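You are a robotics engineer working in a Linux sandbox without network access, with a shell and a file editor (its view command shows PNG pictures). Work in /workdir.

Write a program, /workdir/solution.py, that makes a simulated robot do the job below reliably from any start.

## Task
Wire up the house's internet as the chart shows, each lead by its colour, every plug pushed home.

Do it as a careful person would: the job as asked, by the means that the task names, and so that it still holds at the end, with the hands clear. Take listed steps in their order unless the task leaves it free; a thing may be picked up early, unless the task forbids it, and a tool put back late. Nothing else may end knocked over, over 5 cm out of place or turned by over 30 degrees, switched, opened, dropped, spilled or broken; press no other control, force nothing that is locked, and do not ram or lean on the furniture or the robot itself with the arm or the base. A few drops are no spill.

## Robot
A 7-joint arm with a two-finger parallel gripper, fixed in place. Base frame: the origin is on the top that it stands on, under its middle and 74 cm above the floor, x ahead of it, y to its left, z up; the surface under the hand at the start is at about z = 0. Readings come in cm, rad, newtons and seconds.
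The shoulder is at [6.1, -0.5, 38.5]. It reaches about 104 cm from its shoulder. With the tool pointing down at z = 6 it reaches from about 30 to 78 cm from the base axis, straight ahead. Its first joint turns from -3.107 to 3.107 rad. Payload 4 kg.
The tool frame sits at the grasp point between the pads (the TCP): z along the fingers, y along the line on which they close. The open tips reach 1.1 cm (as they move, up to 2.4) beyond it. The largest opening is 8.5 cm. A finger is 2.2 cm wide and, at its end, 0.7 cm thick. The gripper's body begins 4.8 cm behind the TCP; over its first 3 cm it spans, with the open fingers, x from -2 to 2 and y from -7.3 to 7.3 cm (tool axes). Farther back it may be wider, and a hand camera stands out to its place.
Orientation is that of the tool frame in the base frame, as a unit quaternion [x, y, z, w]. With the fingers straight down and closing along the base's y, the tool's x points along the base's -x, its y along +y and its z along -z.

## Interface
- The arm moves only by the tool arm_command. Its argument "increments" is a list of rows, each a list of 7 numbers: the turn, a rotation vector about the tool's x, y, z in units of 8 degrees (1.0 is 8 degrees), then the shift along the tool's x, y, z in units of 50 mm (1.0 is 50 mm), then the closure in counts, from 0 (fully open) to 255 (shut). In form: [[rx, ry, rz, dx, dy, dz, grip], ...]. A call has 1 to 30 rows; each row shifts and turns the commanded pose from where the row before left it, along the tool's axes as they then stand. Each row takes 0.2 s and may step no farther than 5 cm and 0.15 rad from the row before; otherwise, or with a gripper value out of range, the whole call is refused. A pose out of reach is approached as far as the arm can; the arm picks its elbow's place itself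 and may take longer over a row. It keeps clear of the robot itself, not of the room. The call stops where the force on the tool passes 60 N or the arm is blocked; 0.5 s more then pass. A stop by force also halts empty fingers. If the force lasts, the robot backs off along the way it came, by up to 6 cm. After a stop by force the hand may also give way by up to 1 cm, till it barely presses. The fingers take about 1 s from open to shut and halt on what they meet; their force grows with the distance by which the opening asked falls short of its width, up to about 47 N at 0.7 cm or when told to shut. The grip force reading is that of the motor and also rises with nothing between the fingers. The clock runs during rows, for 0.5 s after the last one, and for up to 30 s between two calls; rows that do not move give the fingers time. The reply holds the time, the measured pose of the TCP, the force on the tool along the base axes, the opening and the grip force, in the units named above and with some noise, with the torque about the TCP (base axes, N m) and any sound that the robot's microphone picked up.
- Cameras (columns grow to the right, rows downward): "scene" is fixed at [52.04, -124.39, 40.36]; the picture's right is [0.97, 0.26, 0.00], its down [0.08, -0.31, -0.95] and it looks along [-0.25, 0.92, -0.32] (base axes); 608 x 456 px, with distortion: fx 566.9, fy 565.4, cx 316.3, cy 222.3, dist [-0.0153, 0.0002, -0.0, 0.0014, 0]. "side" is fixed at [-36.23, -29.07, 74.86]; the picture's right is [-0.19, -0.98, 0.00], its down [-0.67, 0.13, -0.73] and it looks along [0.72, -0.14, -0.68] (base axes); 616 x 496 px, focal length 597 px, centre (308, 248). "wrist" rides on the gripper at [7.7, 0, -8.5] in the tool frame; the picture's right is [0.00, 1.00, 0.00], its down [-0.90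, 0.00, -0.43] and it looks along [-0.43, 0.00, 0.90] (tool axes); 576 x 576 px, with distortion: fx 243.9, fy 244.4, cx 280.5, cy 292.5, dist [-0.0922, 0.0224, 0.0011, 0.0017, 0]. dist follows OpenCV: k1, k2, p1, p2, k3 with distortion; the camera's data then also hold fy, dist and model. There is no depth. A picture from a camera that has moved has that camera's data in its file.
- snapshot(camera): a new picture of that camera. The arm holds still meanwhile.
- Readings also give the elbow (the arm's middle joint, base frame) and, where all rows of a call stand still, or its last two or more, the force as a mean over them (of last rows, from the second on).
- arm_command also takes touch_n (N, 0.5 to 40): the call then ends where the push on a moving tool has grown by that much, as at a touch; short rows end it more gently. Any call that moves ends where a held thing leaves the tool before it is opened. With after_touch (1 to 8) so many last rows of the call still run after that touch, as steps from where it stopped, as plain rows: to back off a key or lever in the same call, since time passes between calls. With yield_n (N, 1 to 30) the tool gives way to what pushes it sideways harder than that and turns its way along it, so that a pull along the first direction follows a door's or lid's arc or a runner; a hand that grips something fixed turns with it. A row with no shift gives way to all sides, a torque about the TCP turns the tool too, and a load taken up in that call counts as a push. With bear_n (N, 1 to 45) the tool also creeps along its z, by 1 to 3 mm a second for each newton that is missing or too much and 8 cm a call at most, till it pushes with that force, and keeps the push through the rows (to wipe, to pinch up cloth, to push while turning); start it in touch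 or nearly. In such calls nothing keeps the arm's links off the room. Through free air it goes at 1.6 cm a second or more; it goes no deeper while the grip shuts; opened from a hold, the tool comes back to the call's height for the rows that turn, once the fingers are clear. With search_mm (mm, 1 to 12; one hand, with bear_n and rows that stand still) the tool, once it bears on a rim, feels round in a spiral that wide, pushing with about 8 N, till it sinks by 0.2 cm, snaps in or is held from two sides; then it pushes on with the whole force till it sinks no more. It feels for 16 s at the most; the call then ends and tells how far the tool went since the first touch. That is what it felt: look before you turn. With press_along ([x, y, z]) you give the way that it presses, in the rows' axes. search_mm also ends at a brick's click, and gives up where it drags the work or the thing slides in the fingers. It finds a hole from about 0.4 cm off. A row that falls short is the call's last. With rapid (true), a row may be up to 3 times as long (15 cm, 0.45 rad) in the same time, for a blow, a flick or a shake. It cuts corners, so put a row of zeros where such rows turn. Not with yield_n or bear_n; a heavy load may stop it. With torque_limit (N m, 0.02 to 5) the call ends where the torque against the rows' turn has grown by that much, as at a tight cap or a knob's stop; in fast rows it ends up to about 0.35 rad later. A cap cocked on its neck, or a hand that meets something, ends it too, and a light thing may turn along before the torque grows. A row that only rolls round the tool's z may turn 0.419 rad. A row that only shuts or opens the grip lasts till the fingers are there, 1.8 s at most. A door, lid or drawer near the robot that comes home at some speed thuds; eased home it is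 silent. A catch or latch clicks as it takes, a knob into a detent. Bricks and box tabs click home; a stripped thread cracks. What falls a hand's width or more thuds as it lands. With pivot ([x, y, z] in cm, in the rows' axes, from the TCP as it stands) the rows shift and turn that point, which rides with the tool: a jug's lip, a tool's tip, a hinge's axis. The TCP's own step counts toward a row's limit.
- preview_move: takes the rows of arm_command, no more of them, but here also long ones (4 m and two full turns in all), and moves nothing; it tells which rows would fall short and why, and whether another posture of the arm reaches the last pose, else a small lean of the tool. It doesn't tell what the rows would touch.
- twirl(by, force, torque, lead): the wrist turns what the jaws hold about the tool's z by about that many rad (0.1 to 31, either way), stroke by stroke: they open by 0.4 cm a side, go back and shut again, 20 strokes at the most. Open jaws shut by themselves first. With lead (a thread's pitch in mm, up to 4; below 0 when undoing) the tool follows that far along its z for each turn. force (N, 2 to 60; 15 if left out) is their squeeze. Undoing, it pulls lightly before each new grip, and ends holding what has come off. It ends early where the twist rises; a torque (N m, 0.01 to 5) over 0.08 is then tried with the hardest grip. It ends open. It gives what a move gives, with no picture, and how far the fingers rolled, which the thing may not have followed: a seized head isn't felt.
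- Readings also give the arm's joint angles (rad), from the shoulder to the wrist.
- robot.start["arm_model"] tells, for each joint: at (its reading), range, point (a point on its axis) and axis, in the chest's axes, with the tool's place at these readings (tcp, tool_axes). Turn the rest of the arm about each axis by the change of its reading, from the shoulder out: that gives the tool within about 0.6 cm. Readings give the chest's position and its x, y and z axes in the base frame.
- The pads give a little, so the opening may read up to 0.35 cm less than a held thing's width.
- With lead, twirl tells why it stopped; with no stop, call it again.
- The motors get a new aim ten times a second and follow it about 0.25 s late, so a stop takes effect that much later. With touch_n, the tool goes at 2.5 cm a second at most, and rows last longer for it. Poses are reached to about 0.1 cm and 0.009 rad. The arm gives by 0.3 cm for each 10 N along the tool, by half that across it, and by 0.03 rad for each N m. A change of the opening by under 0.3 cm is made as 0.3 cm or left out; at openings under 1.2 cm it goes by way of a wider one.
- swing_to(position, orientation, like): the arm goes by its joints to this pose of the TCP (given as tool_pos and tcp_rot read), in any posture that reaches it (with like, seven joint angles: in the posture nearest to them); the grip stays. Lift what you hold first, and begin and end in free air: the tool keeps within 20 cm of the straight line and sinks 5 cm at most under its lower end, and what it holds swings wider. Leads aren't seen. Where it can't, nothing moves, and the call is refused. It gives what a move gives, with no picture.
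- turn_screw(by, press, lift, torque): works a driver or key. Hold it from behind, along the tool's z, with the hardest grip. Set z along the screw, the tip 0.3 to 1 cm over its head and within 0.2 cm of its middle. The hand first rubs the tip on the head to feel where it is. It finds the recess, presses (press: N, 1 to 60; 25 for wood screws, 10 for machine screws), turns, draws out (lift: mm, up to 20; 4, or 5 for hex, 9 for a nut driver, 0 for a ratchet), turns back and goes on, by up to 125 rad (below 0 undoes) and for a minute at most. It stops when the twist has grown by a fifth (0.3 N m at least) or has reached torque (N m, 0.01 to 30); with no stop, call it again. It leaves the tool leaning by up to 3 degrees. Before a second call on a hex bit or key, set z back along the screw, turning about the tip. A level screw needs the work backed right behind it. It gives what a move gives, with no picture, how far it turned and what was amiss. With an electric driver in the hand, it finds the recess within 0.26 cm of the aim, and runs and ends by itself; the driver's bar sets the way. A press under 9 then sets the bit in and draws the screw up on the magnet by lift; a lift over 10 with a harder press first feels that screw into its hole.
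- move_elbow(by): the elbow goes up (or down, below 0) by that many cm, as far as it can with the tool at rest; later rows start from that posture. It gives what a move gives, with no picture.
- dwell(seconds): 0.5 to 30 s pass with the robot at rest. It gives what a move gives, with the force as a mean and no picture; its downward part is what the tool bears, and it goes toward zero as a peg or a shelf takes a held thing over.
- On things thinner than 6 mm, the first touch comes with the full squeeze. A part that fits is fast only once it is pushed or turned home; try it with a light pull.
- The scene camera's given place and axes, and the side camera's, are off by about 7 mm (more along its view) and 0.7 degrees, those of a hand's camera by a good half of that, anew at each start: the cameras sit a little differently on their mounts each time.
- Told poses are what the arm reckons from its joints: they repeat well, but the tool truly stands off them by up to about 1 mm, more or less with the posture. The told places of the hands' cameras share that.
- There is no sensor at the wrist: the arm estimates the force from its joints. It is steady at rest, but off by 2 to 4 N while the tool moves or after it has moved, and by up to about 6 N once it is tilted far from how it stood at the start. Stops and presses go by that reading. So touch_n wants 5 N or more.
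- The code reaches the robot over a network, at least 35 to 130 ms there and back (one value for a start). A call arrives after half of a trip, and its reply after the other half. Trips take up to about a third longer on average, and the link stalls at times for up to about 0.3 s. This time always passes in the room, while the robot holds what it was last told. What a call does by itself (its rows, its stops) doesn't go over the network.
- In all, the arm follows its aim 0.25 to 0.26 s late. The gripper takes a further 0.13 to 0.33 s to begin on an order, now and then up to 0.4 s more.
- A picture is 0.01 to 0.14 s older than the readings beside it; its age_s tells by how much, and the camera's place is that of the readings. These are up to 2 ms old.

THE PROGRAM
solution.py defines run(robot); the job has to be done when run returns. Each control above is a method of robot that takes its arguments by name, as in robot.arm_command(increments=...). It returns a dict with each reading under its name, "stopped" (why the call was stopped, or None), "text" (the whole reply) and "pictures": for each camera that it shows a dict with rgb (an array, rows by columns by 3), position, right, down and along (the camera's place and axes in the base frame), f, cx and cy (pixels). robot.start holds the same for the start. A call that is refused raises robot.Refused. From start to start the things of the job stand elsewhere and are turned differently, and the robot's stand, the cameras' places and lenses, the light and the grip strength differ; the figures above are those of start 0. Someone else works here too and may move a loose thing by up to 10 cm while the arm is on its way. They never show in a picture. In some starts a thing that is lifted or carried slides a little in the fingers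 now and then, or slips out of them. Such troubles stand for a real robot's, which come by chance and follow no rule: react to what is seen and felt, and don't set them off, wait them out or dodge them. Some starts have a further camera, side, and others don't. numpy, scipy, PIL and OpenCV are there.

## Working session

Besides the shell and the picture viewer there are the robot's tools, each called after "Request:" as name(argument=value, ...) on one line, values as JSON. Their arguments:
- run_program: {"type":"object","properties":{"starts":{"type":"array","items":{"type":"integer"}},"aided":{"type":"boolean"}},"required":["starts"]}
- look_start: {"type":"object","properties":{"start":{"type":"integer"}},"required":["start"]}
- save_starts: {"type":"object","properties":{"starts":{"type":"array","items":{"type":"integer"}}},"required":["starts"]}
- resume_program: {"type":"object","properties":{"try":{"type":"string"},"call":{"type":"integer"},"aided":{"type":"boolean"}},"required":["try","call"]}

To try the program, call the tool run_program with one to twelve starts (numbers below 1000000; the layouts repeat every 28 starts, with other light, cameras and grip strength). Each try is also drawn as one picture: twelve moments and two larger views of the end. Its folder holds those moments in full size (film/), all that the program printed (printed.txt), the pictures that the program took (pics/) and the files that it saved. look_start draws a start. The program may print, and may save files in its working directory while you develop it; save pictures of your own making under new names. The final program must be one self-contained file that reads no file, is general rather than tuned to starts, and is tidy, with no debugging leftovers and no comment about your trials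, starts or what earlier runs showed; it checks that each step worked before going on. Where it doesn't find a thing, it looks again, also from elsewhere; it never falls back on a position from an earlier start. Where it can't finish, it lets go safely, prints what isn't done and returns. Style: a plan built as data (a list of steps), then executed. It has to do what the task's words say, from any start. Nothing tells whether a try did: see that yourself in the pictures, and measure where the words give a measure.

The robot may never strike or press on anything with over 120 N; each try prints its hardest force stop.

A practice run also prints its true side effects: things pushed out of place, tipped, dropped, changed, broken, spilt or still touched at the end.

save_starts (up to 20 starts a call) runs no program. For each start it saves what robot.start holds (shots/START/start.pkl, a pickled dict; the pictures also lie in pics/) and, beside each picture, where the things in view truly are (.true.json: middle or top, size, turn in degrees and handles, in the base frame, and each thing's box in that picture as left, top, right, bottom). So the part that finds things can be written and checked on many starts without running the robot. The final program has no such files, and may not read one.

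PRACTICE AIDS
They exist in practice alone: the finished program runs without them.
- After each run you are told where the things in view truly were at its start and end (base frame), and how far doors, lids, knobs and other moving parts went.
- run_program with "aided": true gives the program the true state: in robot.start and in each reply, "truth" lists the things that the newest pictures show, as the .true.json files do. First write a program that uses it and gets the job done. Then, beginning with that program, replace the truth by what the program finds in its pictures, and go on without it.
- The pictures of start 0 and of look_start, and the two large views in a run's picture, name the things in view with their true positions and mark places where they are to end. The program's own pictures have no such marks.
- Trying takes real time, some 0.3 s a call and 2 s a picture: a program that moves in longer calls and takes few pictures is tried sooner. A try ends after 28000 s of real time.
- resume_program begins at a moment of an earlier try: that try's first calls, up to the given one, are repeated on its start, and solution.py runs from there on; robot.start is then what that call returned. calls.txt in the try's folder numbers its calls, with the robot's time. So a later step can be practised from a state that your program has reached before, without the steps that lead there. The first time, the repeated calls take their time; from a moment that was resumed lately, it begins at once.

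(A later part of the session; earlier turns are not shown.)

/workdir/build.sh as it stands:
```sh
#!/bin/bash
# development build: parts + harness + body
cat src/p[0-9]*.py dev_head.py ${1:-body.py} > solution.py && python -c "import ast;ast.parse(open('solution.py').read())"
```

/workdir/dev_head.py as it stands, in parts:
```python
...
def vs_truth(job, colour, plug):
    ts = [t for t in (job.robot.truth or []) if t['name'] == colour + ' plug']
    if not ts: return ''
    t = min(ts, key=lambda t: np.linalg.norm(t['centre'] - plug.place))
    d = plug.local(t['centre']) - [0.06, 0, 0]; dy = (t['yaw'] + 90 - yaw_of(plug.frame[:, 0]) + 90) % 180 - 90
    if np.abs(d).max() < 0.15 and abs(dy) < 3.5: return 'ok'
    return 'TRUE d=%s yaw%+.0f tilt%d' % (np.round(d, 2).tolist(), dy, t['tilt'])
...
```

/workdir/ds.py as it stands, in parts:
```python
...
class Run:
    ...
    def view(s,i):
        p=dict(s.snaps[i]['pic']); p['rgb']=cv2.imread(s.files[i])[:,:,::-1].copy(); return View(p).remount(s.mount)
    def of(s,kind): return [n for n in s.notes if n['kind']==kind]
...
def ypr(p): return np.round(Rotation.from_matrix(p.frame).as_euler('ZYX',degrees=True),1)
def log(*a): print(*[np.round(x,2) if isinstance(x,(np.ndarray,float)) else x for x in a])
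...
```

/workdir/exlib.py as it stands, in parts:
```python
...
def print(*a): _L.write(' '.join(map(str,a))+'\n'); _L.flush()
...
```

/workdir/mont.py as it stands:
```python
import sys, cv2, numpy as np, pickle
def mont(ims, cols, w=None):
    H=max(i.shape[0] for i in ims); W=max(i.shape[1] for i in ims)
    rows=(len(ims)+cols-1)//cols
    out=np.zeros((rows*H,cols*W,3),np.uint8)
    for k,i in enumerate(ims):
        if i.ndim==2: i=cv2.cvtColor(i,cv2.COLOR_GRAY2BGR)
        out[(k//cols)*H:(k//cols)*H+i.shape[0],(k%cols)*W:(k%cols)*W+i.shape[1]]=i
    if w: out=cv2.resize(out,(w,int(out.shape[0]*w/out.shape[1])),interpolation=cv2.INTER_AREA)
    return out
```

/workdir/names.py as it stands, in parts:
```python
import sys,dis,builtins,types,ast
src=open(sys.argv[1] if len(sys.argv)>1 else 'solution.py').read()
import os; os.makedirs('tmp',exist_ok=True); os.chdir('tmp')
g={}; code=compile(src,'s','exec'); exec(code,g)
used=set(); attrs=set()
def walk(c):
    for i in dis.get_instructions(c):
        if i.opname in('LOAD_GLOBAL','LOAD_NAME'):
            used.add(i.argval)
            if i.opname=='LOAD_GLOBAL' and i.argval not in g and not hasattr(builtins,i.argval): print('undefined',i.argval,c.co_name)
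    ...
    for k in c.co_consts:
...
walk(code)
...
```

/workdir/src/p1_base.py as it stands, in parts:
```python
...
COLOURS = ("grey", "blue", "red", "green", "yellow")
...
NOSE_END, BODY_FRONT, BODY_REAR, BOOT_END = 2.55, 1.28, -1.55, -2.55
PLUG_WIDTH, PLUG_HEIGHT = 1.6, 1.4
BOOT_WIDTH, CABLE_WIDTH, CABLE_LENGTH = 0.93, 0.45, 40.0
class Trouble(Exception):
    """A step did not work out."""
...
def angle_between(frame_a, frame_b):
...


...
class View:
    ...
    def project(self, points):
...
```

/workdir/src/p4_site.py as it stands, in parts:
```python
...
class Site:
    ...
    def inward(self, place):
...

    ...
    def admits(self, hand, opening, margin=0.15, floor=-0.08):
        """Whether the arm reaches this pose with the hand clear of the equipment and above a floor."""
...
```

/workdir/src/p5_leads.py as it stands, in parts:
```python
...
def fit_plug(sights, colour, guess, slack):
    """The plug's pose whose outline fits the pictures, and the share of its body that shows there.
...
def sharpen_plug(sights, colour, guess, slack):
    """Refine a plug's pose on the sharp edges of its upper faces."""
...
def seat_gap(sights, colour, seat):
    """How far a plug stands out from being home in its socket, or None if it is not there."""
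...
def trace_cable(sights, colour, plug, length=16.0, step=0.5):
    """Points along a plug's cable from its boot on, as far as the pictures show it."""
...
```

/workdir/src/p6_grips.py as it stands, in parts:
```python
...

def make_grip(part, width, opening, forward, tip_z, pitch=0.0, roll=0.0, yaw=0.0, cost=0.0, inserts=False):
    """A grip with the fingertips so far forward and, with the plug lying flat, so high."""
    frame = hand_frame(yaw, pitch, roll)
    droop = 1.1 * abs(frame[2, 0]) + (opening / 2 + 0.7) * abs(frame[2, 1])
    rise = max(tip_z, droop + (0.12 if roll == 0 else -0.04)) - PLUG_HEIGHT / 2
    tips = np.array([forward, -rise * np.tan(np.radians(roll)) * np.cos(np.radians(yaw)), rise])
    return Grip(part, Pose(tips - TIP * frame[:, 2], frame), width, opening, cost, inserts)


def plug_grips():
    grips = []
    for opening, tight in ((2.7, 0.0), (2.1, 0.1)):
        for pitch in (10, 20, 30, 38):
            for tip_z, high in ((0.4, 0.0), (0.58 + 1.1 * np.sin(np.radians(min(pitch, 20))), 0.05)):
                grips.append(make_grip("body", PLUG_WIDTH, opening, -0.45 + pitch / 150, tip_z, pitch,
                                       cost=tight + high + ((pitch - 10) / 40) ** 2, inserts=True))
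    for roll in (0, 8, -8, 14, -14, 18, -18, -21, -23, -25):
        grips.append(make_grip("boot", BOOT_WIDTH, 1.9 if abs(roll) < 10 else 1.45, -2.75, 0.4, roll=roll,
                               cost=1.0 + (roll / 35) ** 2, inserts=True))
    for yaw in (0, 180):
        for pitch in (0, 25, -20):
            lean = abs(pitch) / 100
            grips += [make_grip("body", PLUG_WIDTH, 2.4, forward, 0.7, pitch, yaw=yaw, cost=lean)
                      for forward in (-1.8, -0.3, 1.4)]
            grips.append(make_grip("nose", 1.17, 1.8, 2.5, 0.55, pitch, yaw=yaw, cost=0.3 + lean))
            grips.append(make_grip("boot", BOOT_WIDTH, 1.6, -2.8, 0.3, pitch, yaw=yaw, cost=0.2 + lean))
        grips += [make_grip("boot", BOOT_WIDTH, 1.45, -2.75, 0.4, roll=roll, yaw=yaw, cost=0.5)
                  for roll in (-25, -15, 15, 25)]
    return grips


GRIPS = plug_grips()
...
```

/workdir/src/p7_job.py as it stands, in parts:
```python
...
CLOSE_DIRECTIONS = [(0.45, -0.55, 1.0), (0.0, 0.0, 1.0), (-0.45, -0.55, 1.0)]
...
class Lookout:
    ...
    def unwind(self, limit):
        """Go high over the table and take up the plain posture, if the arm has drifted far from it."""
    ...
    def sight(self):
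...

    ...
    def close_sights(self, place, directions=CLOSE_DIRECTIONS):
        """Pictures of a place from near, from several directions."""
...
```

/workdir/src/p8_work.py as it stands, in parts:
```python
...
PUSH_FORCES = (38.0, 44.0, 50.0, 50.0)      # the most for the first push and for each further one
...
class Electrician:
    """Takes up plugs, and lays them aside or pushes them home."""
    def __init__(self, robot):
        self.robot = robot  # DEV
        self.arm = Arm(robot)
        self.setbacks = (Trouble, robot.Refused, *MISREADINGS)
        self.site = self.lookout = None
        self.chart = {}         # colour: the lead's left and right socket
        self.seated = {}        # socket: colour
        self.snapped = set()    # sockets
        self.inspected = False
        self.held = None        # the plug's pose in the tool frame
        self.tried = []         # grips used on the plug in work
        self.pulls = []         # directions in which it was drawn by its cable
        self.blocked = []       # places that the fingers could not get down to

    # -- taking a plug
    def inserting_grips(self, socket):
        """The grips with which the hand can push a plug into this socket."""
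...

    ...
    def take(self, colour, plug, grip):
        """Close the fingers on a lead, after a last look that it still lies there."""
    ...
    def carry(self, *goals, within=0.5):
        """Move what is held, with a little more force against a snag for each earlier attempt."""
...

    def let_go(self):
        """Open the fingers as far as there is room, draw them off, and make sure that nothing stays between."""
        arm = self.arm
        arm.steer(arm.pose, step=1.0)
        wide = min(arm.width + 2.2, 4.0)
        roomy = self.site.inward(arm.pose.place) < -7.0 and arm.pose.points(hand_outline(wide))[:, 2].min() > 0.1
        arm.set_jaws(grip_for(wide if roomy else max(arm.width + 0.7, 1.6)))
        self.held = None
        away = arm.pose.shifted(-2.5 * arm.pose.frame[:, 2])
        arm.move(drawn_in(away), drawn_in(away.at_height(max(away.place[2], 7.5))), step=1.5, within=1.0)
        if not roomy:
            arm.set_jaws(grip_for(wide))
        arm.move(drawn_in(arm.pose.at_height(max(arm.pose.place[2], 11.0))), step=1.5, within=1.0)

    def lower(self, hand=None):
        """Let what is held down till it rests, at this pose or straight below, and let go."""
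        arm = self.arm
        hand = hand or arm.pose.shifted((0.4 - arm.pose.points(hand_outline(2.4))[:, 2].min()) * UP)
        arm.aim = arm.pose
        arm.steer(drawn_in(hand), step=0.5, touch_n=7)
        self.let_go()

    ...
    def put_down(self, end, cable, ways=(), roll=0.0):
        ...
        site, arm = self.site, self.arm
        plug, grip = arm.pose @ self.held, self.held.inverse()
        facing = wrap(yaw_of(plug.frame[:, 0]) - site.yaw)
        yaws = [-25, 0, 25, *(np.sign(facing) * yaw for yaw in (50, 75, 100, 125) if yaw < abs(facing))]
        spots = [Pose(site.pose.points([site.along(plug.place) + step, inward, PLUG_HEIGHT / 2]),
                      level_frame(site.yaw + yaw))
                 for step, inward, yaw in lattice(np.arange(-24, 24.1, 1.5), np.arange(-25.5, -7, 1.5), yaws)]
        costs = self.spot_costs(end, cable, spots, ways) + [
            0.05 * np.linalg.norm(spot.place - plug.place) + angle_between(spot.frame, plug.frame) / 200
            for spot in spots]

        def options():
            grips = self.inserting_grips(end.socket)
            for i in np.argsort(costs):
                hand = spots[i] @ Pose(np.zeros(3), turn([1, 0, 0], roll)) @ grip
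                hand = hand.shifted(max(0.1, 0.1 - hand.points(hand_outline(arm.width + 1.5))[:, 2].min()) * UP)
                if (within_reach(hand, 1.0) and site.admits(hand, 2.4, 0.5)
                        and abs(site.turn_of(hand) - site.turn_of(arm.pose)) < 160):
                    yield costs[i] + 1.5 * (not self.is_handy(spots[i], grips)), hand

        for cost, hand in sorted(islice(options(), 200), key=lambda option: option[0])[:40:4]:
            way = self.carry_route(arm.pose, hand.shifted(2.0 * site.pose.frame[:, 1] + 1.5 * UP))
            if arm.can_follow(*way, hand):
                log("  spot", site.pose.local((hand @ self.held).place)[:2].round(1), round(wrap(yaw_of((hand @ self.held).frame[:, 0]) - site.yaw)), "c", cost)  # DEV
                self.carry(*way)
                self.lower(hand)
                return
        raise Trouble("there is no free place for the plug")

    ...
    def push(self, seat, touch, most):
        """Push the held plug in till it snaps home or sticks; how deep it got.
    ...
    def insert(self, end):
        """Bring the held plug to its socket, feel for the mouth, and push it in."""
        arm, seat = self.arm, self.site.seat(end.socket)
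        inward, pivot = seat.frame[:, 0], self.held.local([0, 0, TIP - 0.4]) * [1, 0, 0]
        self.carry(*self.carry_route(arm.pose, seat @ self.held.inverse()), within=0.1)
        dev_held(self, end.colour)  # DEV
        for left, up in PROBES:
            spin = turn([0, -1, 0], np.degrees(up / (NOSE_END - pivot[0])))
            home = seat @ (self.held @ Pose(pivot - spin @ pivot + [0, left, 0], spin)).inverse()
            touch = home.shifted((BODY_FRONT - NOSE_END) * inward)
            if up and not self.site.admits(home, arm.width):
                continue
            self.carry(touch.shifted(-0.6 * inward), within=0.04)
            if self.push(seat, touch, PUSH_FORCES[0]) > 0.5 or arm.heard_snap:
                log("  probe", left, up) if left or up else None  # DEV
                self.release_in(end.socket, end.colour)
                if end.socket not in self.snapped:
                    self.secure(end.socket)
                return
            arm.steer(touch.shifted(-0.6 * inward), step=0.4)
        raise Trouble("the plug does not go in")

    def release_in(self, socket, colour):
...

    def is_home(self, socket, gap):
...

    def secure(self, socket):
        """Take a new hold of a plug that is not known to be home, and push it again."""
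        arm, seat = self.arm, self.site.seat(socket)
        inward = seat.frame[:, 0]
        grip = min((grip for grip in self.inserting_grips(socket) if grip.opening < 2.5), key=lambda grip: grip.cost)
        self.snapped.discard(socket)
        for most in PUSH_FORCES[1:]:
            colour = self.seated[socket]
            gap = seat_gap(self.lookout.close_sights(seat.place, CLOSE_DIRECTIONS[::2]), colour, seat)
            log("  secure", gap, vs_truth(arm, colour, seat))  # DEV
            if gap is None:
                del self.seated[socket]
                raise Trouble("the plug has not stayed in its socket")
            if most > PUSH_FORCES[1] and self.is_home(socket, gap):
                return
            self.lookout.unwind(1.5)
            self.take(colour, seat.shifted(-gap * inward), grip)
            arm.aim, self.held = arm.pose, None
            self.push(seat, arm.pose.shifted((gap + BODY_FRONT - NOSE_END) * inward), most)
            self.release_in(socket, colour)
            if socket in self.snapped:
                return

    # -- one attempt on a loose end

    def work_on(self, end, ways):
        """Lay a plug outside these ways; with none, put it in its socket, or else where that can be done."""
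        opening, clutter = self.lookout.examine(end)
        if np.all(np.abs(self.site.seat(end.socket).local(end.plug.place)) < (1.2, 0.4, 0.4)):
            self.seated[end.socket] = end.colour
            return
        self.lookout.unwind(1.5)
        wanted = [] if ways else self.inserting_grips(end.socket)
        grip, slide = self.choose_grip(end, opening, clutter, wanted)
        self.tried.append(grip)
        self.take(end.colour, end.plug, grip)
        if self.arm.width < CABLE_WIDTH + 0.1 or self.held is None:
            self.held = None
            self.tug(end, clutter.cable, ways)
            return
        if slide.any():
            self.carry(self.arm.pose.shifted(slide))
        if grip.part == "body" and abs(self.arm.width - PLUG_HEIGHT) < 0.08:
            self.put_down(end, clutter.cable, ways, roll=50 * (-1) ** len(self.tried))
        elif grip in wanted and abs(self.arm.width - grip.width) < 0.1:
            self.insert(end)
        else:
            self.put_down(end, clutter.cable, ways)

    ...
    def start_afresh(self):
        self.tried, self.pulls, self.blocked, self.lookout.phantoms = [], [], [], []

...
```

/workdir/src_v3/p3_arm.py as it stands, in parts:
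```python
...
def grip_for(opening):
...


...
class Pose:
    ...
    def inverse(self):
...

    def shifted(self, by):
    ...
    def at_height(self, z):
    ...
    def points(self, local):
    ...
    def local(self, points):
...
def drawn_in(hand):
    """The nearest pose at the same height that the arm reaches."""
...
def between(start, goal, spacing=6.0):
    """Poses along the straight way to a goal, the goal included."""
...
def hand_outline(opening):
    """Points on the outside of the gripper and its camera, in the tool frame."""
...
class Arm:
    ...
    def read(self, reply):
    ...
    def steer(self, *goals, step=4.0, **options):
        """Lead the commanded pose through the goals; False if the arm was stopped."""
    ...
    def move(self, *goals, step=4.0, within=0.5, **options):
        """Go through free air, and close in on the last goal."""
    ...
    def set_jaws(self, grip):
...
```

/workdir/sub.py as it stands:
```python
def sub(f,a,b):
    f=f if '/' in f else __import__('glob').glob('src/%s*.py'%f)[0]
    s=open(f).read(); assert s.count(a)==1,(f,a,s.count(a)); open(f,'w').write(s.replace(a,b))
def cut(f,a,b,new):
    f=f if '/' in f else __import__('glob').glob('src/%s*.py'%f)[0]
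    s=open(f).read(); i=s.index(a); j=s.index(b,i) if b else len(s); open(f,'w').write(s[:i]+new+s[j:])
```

View /workdir/tmp/a.png

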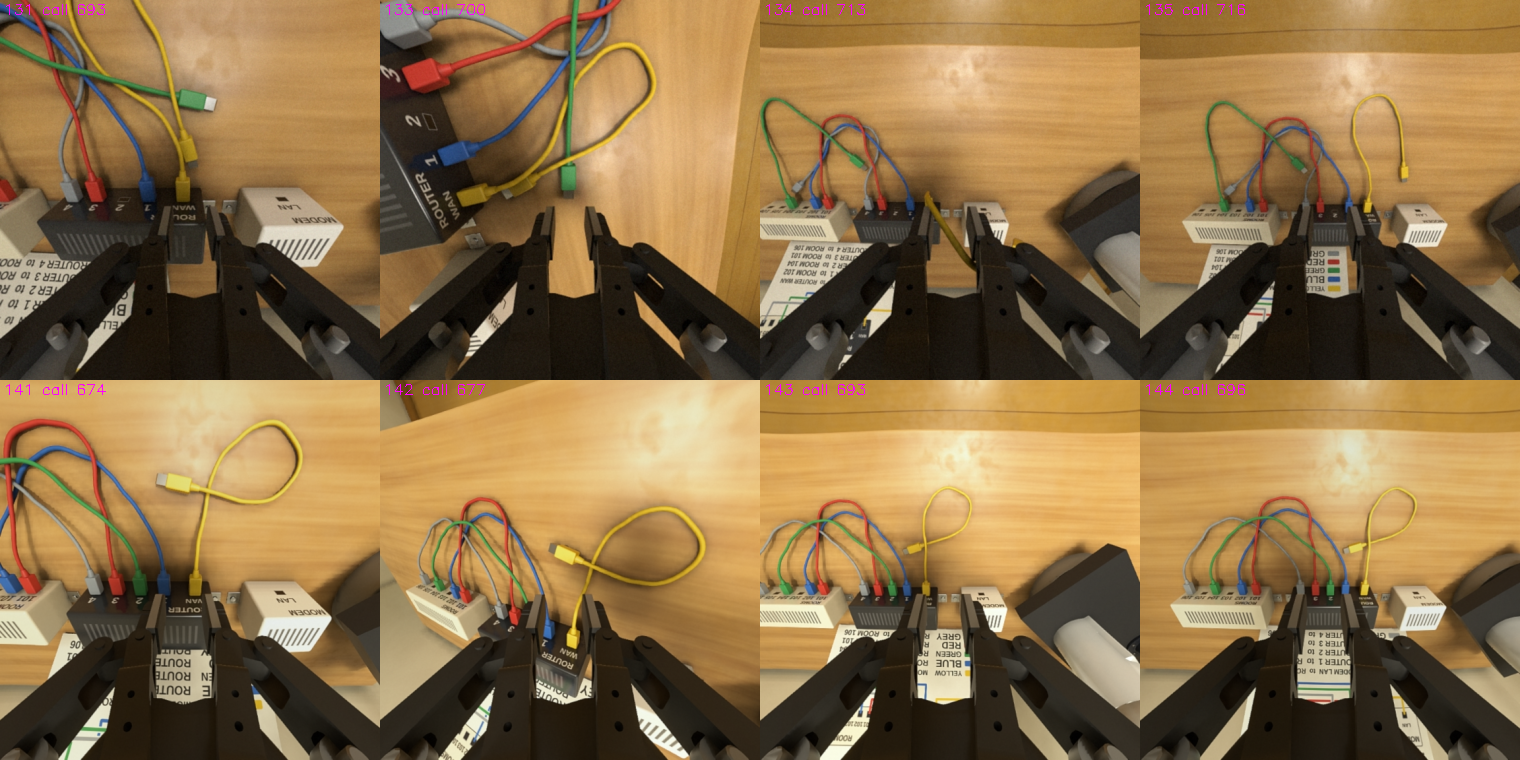

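```bash
cd /workdir && cat body.py; echo ----; cat body_t.py; grep -h "secure" runs/0[12]*/log.txt runs/030*/log.txt | cut -c1-90 | sort | uniq -c | sort -rn | head -40; cat > /tmp/v3.py <<'E'
from ds import *
r=Run('030_start563')
seat=r.site.seat(('rooms','106'))
r.sight(15)
S=[r.sight(i) for i in (71,72)]
gaps=np.arange(-0.1,1.3,0.04)
print(seat_gap(S,'grey',seat))
for g in (0,0.5):
    p,sh=fit_plug(S,'grey',seat.shifted(-g*seat.frame[:,0]),(1.0,0.5,0.5,3,10,10))
    print(sh,seat.local(p.place).round(2),ypr(seat.inverse()@p))
    p=sharpen_plug(S,'grey',p,(0.4,0.4,0.4,12,6,4))
    print(sh,seat.local(p.place).round(2),ypr(seat.inverse()@p))
E
python /tmp/v3.py
```

```text
----

FR={'modem': ([25.859112354574727, 1.763307077760178, -0.07553490519302862], 135.01583185292364), 'router': ([39.600455008067115, 15.502519703547513, -0.07553490519302862], 135.04030954930997), 'rooms': ([57.60349785785921, 33.525302054969124, -0.07553490519302862], 135.0417638303028)}
def run(robot):
    robot=Spy(robot); job=Electrician(robot); arm=job.arm
    site=job.site=Site({k:Front(BOXES[k],np.array(v[0]),v[1]) for k,v in FR.items()})
    def st(t): print(t,site.pose.local(arm.pose.place).round(1),np.round(arm.joints,2),arm.text[-150:].replace(chr(10),' '))
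    st('start')
    hub=site.hand(2,-20,34)
    p=Pose(hub.place,arm.pose.frame); arm.steer(p); st('up')
    try: arm.swing(hub); st('swung')
    except robot.Refused as e: print('refused',e)
    # flip on purpose and unwind again
    for like in ([0,0.4,0,1.4,-3,-1.3,1.7],):
        try:
            arm.read(robot.swing_to(position=hub.place.tolist(),orientation=Rotation.from_matrix(hub.frame).as_quat().tolist(),like=like)); st('flipped')
            arm.swing(hub); st('swung')
        except robot.Refused as e: print('refused',e)
      2   secure None TRUE d=[-0.2, 3.29, -2.4] yaw+16 tilt77
      1   secure None ok
      1   secure None TRUE d=[0.6, 0.99, -1.5] yaw+9 tilt75
      1   secure None TRUE d=[0.4, 2.59, -2.7] yaw-15 tilt86
      1   secure None TRUE d=[0.4, 2.39, -2.3] yaw+16 tilt73
      1   secure None TRUE d=[0.3, 0.49, -1.3] yaw-14 tilt87
      1   secure None TRUE d=[0.2, 2.49, -2.6] yaw-8 tilt82
      1   secure None TRUE d=[0.2, 1.69, -2.2] yaw-9 tilt83
      1   secure None TRUE d=[0.1, 1.59, -1.4] yaw+9 tilt79
      1   secure None TRUE d=[0.1, 1.49, -1.5] yaw+10 tilt78
      1   secure None TRUE d=[0.01, 10.29, -0.1] yaw-2 tilt90
      1   secure None TRUE d=[0.0, 1.29, -1.3] yaw+9 tilt79
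      1   secure None TRUE d=[-3.06, 7.56, -2.7] yaw-53 tilt90
      1   secure None TRUE d=[-2.05, 12.98, 1.24] yaw+65 tilt104
      1   secure None TRUE d=[-0.2, 3.29, -2.4] yaw+16 tilt76
      1   secure 0.58 TRUE d=[-0.61, -0.1, 0.05] yaw+1 tilt88
      1   secure 0.38 TRUE d=[-0.39, -0.03, 0.05] yaw+0 tilt88
      1   secure 0.26 ok
      1   secure 0.26 TRUE d=[-0.31, -0.05, 0.05] yaw+1 tilt88
      1   secure 0.26 TRUE d=[-0.24, 0.02, 0.05] yaw-2 tilt88
      1   secure 0.26 TRUE d=[-0.24, -0.12, -0.05] yaw+1 tilt90
      1   secure 0.22 ok
      1   secure 0.22 TRUE d=[0.2, 0.19, -0.9] yaw-15 tilt88
      1   secure 0.22 TRUE d=[-0.24, 0.02, 0.05] yaw-1 tilt88
      1   secure -0.1 TRUE d=[0.8, -0.11, -0.5] yaw-1 tilt74
      1   secure -0.1 TRUE d=[0.3, -0.11, -0.1] yaw-0 tilt78
      1   secure -0.06 TRUE d=[-0.63, 0.21, -0.2] yaw-9 tilt95
-0.060000000000000005
0.9191982897771002 [-0.49  0.26 -0.31] [-9.1 -4.1 -2.6]
0.9191982897771002 [-0.54  0.22 -0.39] [-11.4  -4.6  -2.9]
0.9126949239313987 [-0.51  0.27 -0.3 ] [-9.1 -4.3 -2.5]
0.9126949239313987 [-0.52  0.2  -0.4 ] [-10.9  -5.3  -3.1]
```

```bash
cd /workdir && cat > /tmp/v3.py <<'E'
from ds import *
from multiprocessing import Pool
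def f(d):
    r=Run(d); r.sight(15); out=[]
    for n in r.of('gap'):
        k=n['snap']; S=[r.sight(i) for i in range(k-n['n'],k)]
        seat=r.site.seat(n['socket'])
        p,sh=fit_plug(S,n['colour'],seat,(1.0,0.5,0.5,3,10,10))
        out.append((n['colour'],n['socket'][1],sh,*seat.local(p.place),*ypr(seat.inverse()@p)[:2]))
    return out
ds=sorted(glob.glob('runs/030_*')+glob.glob('runs/028_*'))
with Pool(4) as P: R=sum(P.map(f,ds),[])
for c in COLOURS:
    A=np.array([x[2:] for x in R if x[0]==c])
    print(c,len(A)); print(np.percentile(A,[0,5,50,95,100],axis=0).round(2))
E
nproc; time python /tmp/v3.py
```

```text
2
grey 52
[[ 0.   -0.1  -0.05 -0.08 -8.4  -6.2 ]
 [ 0.   -0.07 -0.   -0.03 -5.76 -4.54]
 [ 0.85  0.05  0.08  0.2  -0.75 -0.8 ]
 [ 0.89  2.92  0.19  0.31  3.9   9.3 ]
 [ 0.91  2.96  0.28  0.32  7.3   9.6 ]]
blue 54
[[ 0.000e+00 -2.000e-01 -3.700e-01 -2.240e+00 -1.380e+01 -3.700e+00]
 [ 0.000e+00 -9.000e-02 -2.000e-01 -2.140e+00 -1.108e+01 -3.500e+00]
 [ 8.000e-01  9.000e-02  3.000e-02  1.100e-01  0.000e+00 -2.150e+00]
 [ 9.200e-01  1.510e+00  1.100e-01  2.300e-01  3.740e+00  5.941e+01]
 [ 9.200e-01  1.550e+00  1.300e-01  2.300e-01  1.770e+01  6.010e+01]]
red 54
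[[ 0.000e+00 -1.500e-01 -9.000e-02 -2.260e+00 -2.020e+01 -2.100e+00]
 [ 0.000e+00 -7.000e-02 -6.000e-02 -2.070e+00 -1.851e+01 -1.800e+00]
 [ 8.200e-01  1.300e-01 -0.000e+00  2.000e-02 -7.000e-01 -2.000e-01]
 [ 9.300e-01  1.420e+00  5.000e-02  1.200e-01  2.000e+00  5.860e+01]
 [ 9.300e-01  1.540e+00  8.000e-02  1.500e-01  2.800e+00  6.090e+01]]
green 54
[[ 0.000e+00 -1.100e-01 -4.400e-01 -2.190e+00 -1.890e+01 -6.100e+00]
 [ 0.000e+00 -7.000e-02 -3.100e-01 -2.160e+00 -1.411e+01 -2.670e+00]
 [ 8.500e-01  1.100e-01  1.000e-02  8.000e-02  5.000e-02 -7.000e-01]
 [ 9.200e-01  1.630e+00  8.000e-02  2.000e-01  8.850e+00  6.142e+01]
 [ 9.300e-01  1.730e+00  1.000e-01  2.200e-01  1.080e+01  6.340e+01]]
yellow 54
[[ 0.000e+00 -2.600e-01 -2.600e-01 -2.580e+00 -2.010e+01 -4.600e+00]
 [ 0.000e+00 -2.000e-01 -1.900e-01 -2.280e+00 -1.798e+01 -3.040e+00]
 [ 8.800e-01 -1.000e-02 -0.000e+00  6.000e-02 -6.000e-01 -8.500e-01]
 [ 9.200e-01  1.540e+00  1.300e-01  1.700e-01 -7.000e-02  5.993e+01]
 [ 9.300e-01  1.780e+00  2.900e-01  2.600e-01  1.000e+00  6.200e+01]]
numpy/lib/_nanfunctions_impl.py:1216: RuntimeWarning: All-NaN slice encountered
  return fnb._ureduce(a, func=_nanmedian, keepdims=keepdims,
numpy/lib/_nanfunctions_impl.py:1216: RuntimeWarning: All-NaN slice encountered
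  return fnb._ureduce(a, func=_nanmedian, keepdims=keepdims,
numpy/lib/_nanfunctions_impl.py:1216: RuntimeWarning: All-NaN slice encountered
  return fnb._ureduce(a, func=_nanmedian, keepdims=keepdims,
numpy/lib/_nanfunctions_impl.py:1216: RuntimeWarning: All-NaN slice encountered
  return fnb._ureduce(a, func=_nanmedian, keepdims=keepdims,

real	4m38.815s
user	9m10.655s
sys	0m1.439s
```

```bash
cd /workdir && cat > /tmp/v3.py <<'E'
from ds import *
r=Run('030_start563'); r.sight(16)
seat=r.site.seat(('router','4'))
ims=[]
for n in r.of('examine')[-5:-1]:
    k=n['snap']; S=[r.sight(i) for i in range(k-n['n'],k)]
    ov=[];i=k-n['n']-1
    while r.snaps[i]['pic']['position'][2]>27.5: ov.append(r.sight(i)); i-=1
    plug=Pose(n['place'],n['frame'])
    a=trace_cable(S,'grey',plug); b=trace_cable(S+ov,'grey',seat,42.0)
    print(k,len(ov),len(a),r.site.pose.local(a[-1]).round(1),len(b),r.site.pose.local(b[-1]).round(1))
    for s in S[:2]:
        im=s.view.rgb[:,:,::-1].copy()
        for P,c in ((a,(255,0,255)),(b,(0,255,255))):
            for p in s.view.project(P): cv2.circle(im,tuple(int(x) for x in p),1,c,-1)
        ims.append(cv2.resize(im,(384,384),interpolation=cv2.INTER_AREA))
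cv2.imwrite('tmp/a.png',mont(ims,4))
E
time python /tmp/v3.py
```

```text
254 3 5 [-10.6   4.4   1.5] 4 [ 7.6 -5.3  3.3]
262 5 6 [-10.1   4.8   0.6] 5 [ 8.  -5.7  3.1]
270 5 5 [-10.2   4.6   1.9] 6 [ 8.2 -6.   2.9]
277 4 6 [-10.    4.8   0.3] 1 [ 7.1 -3.8  3.4]
real	0m5.982s
user	0m6.043s
sys	0m0.124s
```

View /workdir/tmp/a.png

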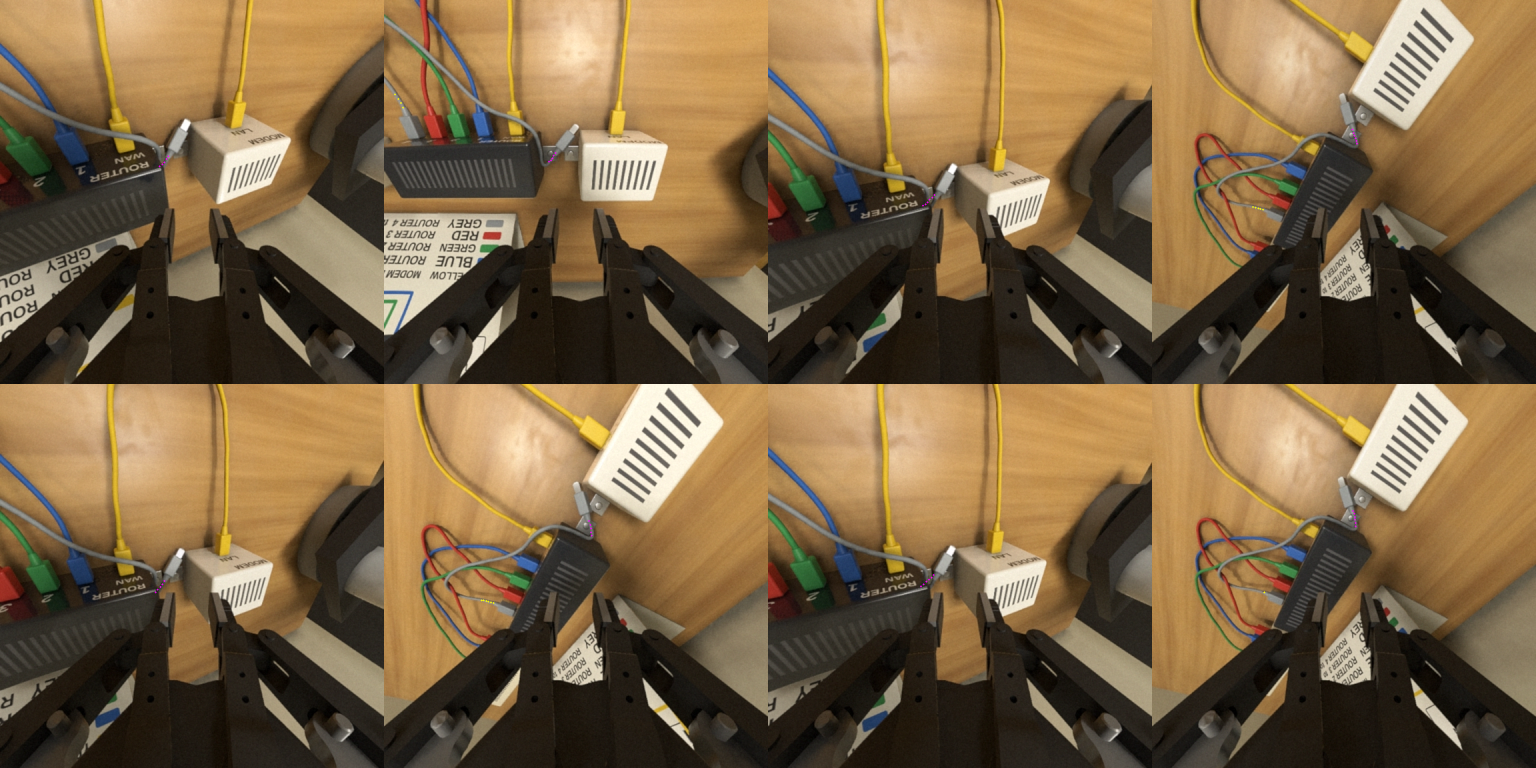

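```bash
cd /workdir && cp -r src src_v4 && cat > /tmp/e1.py <<'E'
from sub import *
# deeper boot grips for plugs that are off the table
sub('p6','''def make_grip(part, width, opening, forward, tip_z, pitch=0.0, roll=0.0, yaw=0.0, cost=0.0, inserts=False):
    """A grip with the fingertips so far forward and, with the plug lying flat, so high."""
''','''def make_grip(part, width, opening, forward, tip_z, pitch=0.0, roll=0.0, yaw=0.0, cost=0.0, inserts=False, sink=0.0):
    """A grip with the fingertips so far forward and, with the plug lying flat, so high.

    With sink they reach that much lower, which suits only a plug that is off the table.
    """
''')
sub('p6','''-0.04)) - PLUG_HEIGHT / 2
''','''-0.04)) - PLUG_HEIGHT / 2 - sink
''')
sub('p6','''    for yaw in (0, 180):
        for pitch in (0, 25, -20):''','''    for roll in (0, 14, -14, -18, -21, -23, -25, -27):
        grips.append(make_grip("boot", BOOT_WIDTH, 1.9, -2.75, 0.4, roll=roll,
                               cost=0.9 + (roll / 40) ** 2, inserts=True, sink=0.45))
    for yaw in (0, 180):
        for pitch in (0, 25, -20):''')
# letting go
cut('p8','    def let_go(self):','    def lower(self','''    def let_go(self):
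        """Open the fingers as far as there is room, draw them off, and make sure that nothing stays between."""
        arm = self.arm
        arm.steer(arm.pose, step=1.0)
        roomy = self.site.inward(arm.pose.place) < -7.0 and arm.pose.points(hand_outline(3.8))[:, 2].min() > 0.1
        arm.set_jaws(grip_for(3.8 if roomy else max(arm.width + 0.7, 1.6)))
        self.held = None
        away = arm.pose.shifted(-2.5 * arm.pose.frame[:, 2])
        arm.move(drawn_in(away), drawn_in(away.at_height(max(away.place[2], 7.5))), step=1.5, within=1.0)
        arm.set_jaws(grip_for(5.5 if self.site.admits(arm.pose, 5.5, 0.5) else 3.8))
        arm.move(drawn_in(arm.pose.at_height(max(arm.pose.place[2], 13.0))), step=1.5, within=1.0)
        arm.set_jaws(grip_for(2.7))

''')
# spots used before
sub('p8','''        self.blocked = []       # places that the fingers could not get down to
''','''        self.spots = []         # places where it was laid down
        self.blocked = []       # places that the fingers could not get down to
''')
sub('p8','''        self.tried, self.pulls, self.blocked, self.lookout.phantoms = [], [], [], []''',
'''        self.tried, self.pulls, self.spots, self.blocked, self.lookout.phantoms = [], [], [], [], []''')
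sub('p8','''            0.05 * np.linalg.norm(spot.place - plug.place) + angle_between(spot.frame, plug.frame) / 200
            for spot in spots]''','''            0.05 * np.linalg.norm(spot.place - plug.place) + angle_between(spot.frame, plug.frame) / 200
            + sum(max(0, 1 - np.linalg.norm(spot.place - place) / 7) for place in self.spots) for spot in spots]''')
sub('p8','''                self.carry(*way)
                self.lower(hand)
''','''                self.spots.append((hand @ self.held).place)
                self.carry(*way)
                self.lower(hand)
''')
cut('p8','    def secure(self, socket):','    # -- one attempt','''    def find_in(self, socket):
        """How a plug sits in its socket; if it is not there, the socket counts as empty again."""
        colour, seat = self.seated[socket], self.site.seat(socket)
        sights = self.lookout.close_sights(seat.place, CLOSE_DIRECTIONS[::2])
        gap = seat_gap(sights, colour, seat)
        log("  secure", gap, vs_truth(self.arm, colour, seat))  # DEV
        if gap is None:
            del self.seated[socket]
            raise Trouble("the plug has not stayed in its socket")
        straight = seat.shifted(-gap * seat.frame[:, 0])
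        askew, share = fit_plug(sights, colour, straight, (1.0, 0.5, 0.5, 3, 10, 10))
        log("  askew?", share, straight.local(askew.place))  # DEV
        return askew if share > 0.8 and np.linalg.norm(askew.place - straight.place) > 0.45 else straight

    def secure(self, socket):
        """Take a new hold of a plug that is not known to be home, and push it again."""
        arm, colour, seat = self.arm, self.seated[socket], self.site.seat(socket)
        self.snapped.discard(socket)
        plug = self.find_in(socket)
        for most in PUSH_FORCES[1:]:
            grip = min((grip for grip in self.inserting_grips(socket) if grip.opening < 2.5),
                       key=lambda grip: grip.cost + 2 * (not self.site.admits(plug @ grip.hand, grip.opening)))
            arm.heard_snap = False
            try:
                self.lookout.unwind(1.5)
                self.take(colour, plug, grip)
                arm.aim, self.held = arm.pose, None
                home = seat @ plug.inverse() @ arm.pose
                self.push(seat, home.shifted((BODY_FRONT - NOSE_END) * seat.frame[:, 0]), most)
            except Trouble as trouble:
                print(f"{colour} lead: {trouble}")
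                log("  TROUBLE in secure", str(trouble))  # DEV
            self.release_in(socket, colour)
            if socket in self.snapped:
                return
            plug = self.find_in(socket)
            offset = seat.local(plug.place)
            if self.is_home(socket, max(-offset[0], np.linalg.norm(offset[1:]))):
                return

''')
sub('p8','''            self.seated[end.socket] = end.colour
            return
''','''            self.seated[end.socket] = end.colour
            self.secure(end.socket)
            return
''')
E
python /tmp/e1.py && ./build.sh && python - <<'E'
exec(open('ds.py').read())
r=Run('030_start563')
class J: pass
j=J(); j.site=r.site
for s in [('rooms','106'),('rooms','104'),('rooms','102'),('router','4')]:
    gs=Electrician.inserting_grips(j,s)
    print(s,[(GRIPS.index(g),g.part,round(g.cost,2)) for g in gs])
E
```

```text
('rooms', '106') [(23, 'boot', 1.36), (24, 'boot', 1.43), (25, 'boot', 1.51), (30, 'boot', 1.18), (31, 'boot', 1.23), (32, 'boot', 1.29), (33, 'boot', 1.36)]
('rooms', '104') [(20, 'boot', 1.16), (22, 'boot', 1.26), (23, 'boot', 1.36), (24, 'boot', 1.43), (25, 'boot', 1.51), (28, 'boot', 1.02), (29, 'boot', 1.1), (30, 'boot', 1.18), (31, 'boot', 1.23), (32, 'boot', 1.29), (33, 'boot', 1.36)]
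('rooms', '102') [(0, 'body', 0.0), (1, 'body', 0.05), (8, 'body', 0.1), (9, 'body', 0.15), (16, 'boot', 1.0), (18, 'boot', 1.05), (20, 'boot', 1.16), (22, 'boot', 1.26), (23, 'boot', 1.36), (24, 'boot', 1.43), (25, 'boot', 1.51), (26, 'boot', 0.9), (28, 'boot', 1.02), (29, 'boot', 1.1), (30, 'boot', 1.18), (31, 'boot', 1.23), (32, 'boot', 1.29), (33, 'boot', 1.36)]
('router', '4') [(0, 'body', 0.0), (1, 'body', 0.05), (2, 'body', 0.06), (3, 'body', 0.11), (4, 'body', 0.25), (5, 'body', 0.3), (6, 'body', 0.49), (7, 'body', 0.54), (8, 'body', 0.1), (9, 'body', 0.15), (10, 'body', 0.16), (11, 'body', 0.21), (12, 'body', 0.35), (13, 'body', 0.4), (14, 'body', 0.59), (15, 'body', 0.64), (16, 'boot', 1.0), (17, 'boot', 1.05), (18, 'boot', 1.05), (19, 'boot', 1.16), (20, 'boot', 1.16), (21, 'boot', 1.26), (22, 'boot', 1.26), (23, 'boot', 1.36), (24, 'boot', 1.43), (25, 'boot', 1.51), (26, 'boot', 0.9), (27, 'boot', 1.02), (28, 'boot', 1.02), (29, 'boot', 1.1), (30, 'boot', 1.18), (31, 'boot', 1.23), (32, 'boot', 1.29), (33, 'boot', 1.36)]
```

```bash
cd /workdir && cat > /tmp/e2.py <<'E'
from sub import *
sub('p8','''            if self.push(seat, touch, PUSH_FORCES[0]) > 0.5 or arm.heard_snap:
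''','''            if self.push(seat, touch, PUSH_FORCES[0]) > 0.5 or arm.heard_snap or arm.width < CABLE_WIDTH + 0.1:
''')
E
python /tmp/e2.py && ./build.sh && python names.py; for b in 022 028 030; do echo $b $(ls runs | grep ^$b | sed 's/.*start//' | awk '{print $1%28}' | sort -n); done; grep -l "does not go in" runs/02[2-8]_*/log.txt runs/030*/log.txt
```

```text
unused globals: ['run', '_tm']
long lines: 7
022 4 5 8 10 14 16 17 18 19 21 22 24
028 2 6 7 11 12 13 15 20 21 23 25 26
030 0 1 3 4 5 8 9 10 14 16 19 27
runs/022_start10/log.txt
runs/022_start16/log.txt
runs/022_start19/log.txt
runs/022_start4/log.txt
runs/022_start5/log.txt
runs/028_start26/log.txt
runs/028_start53/log.txt
runs/030_start563/log.txt
runs/030_start565/log.txt
runs/030_start574/log.txt
runs/030_start579/log.txt
```

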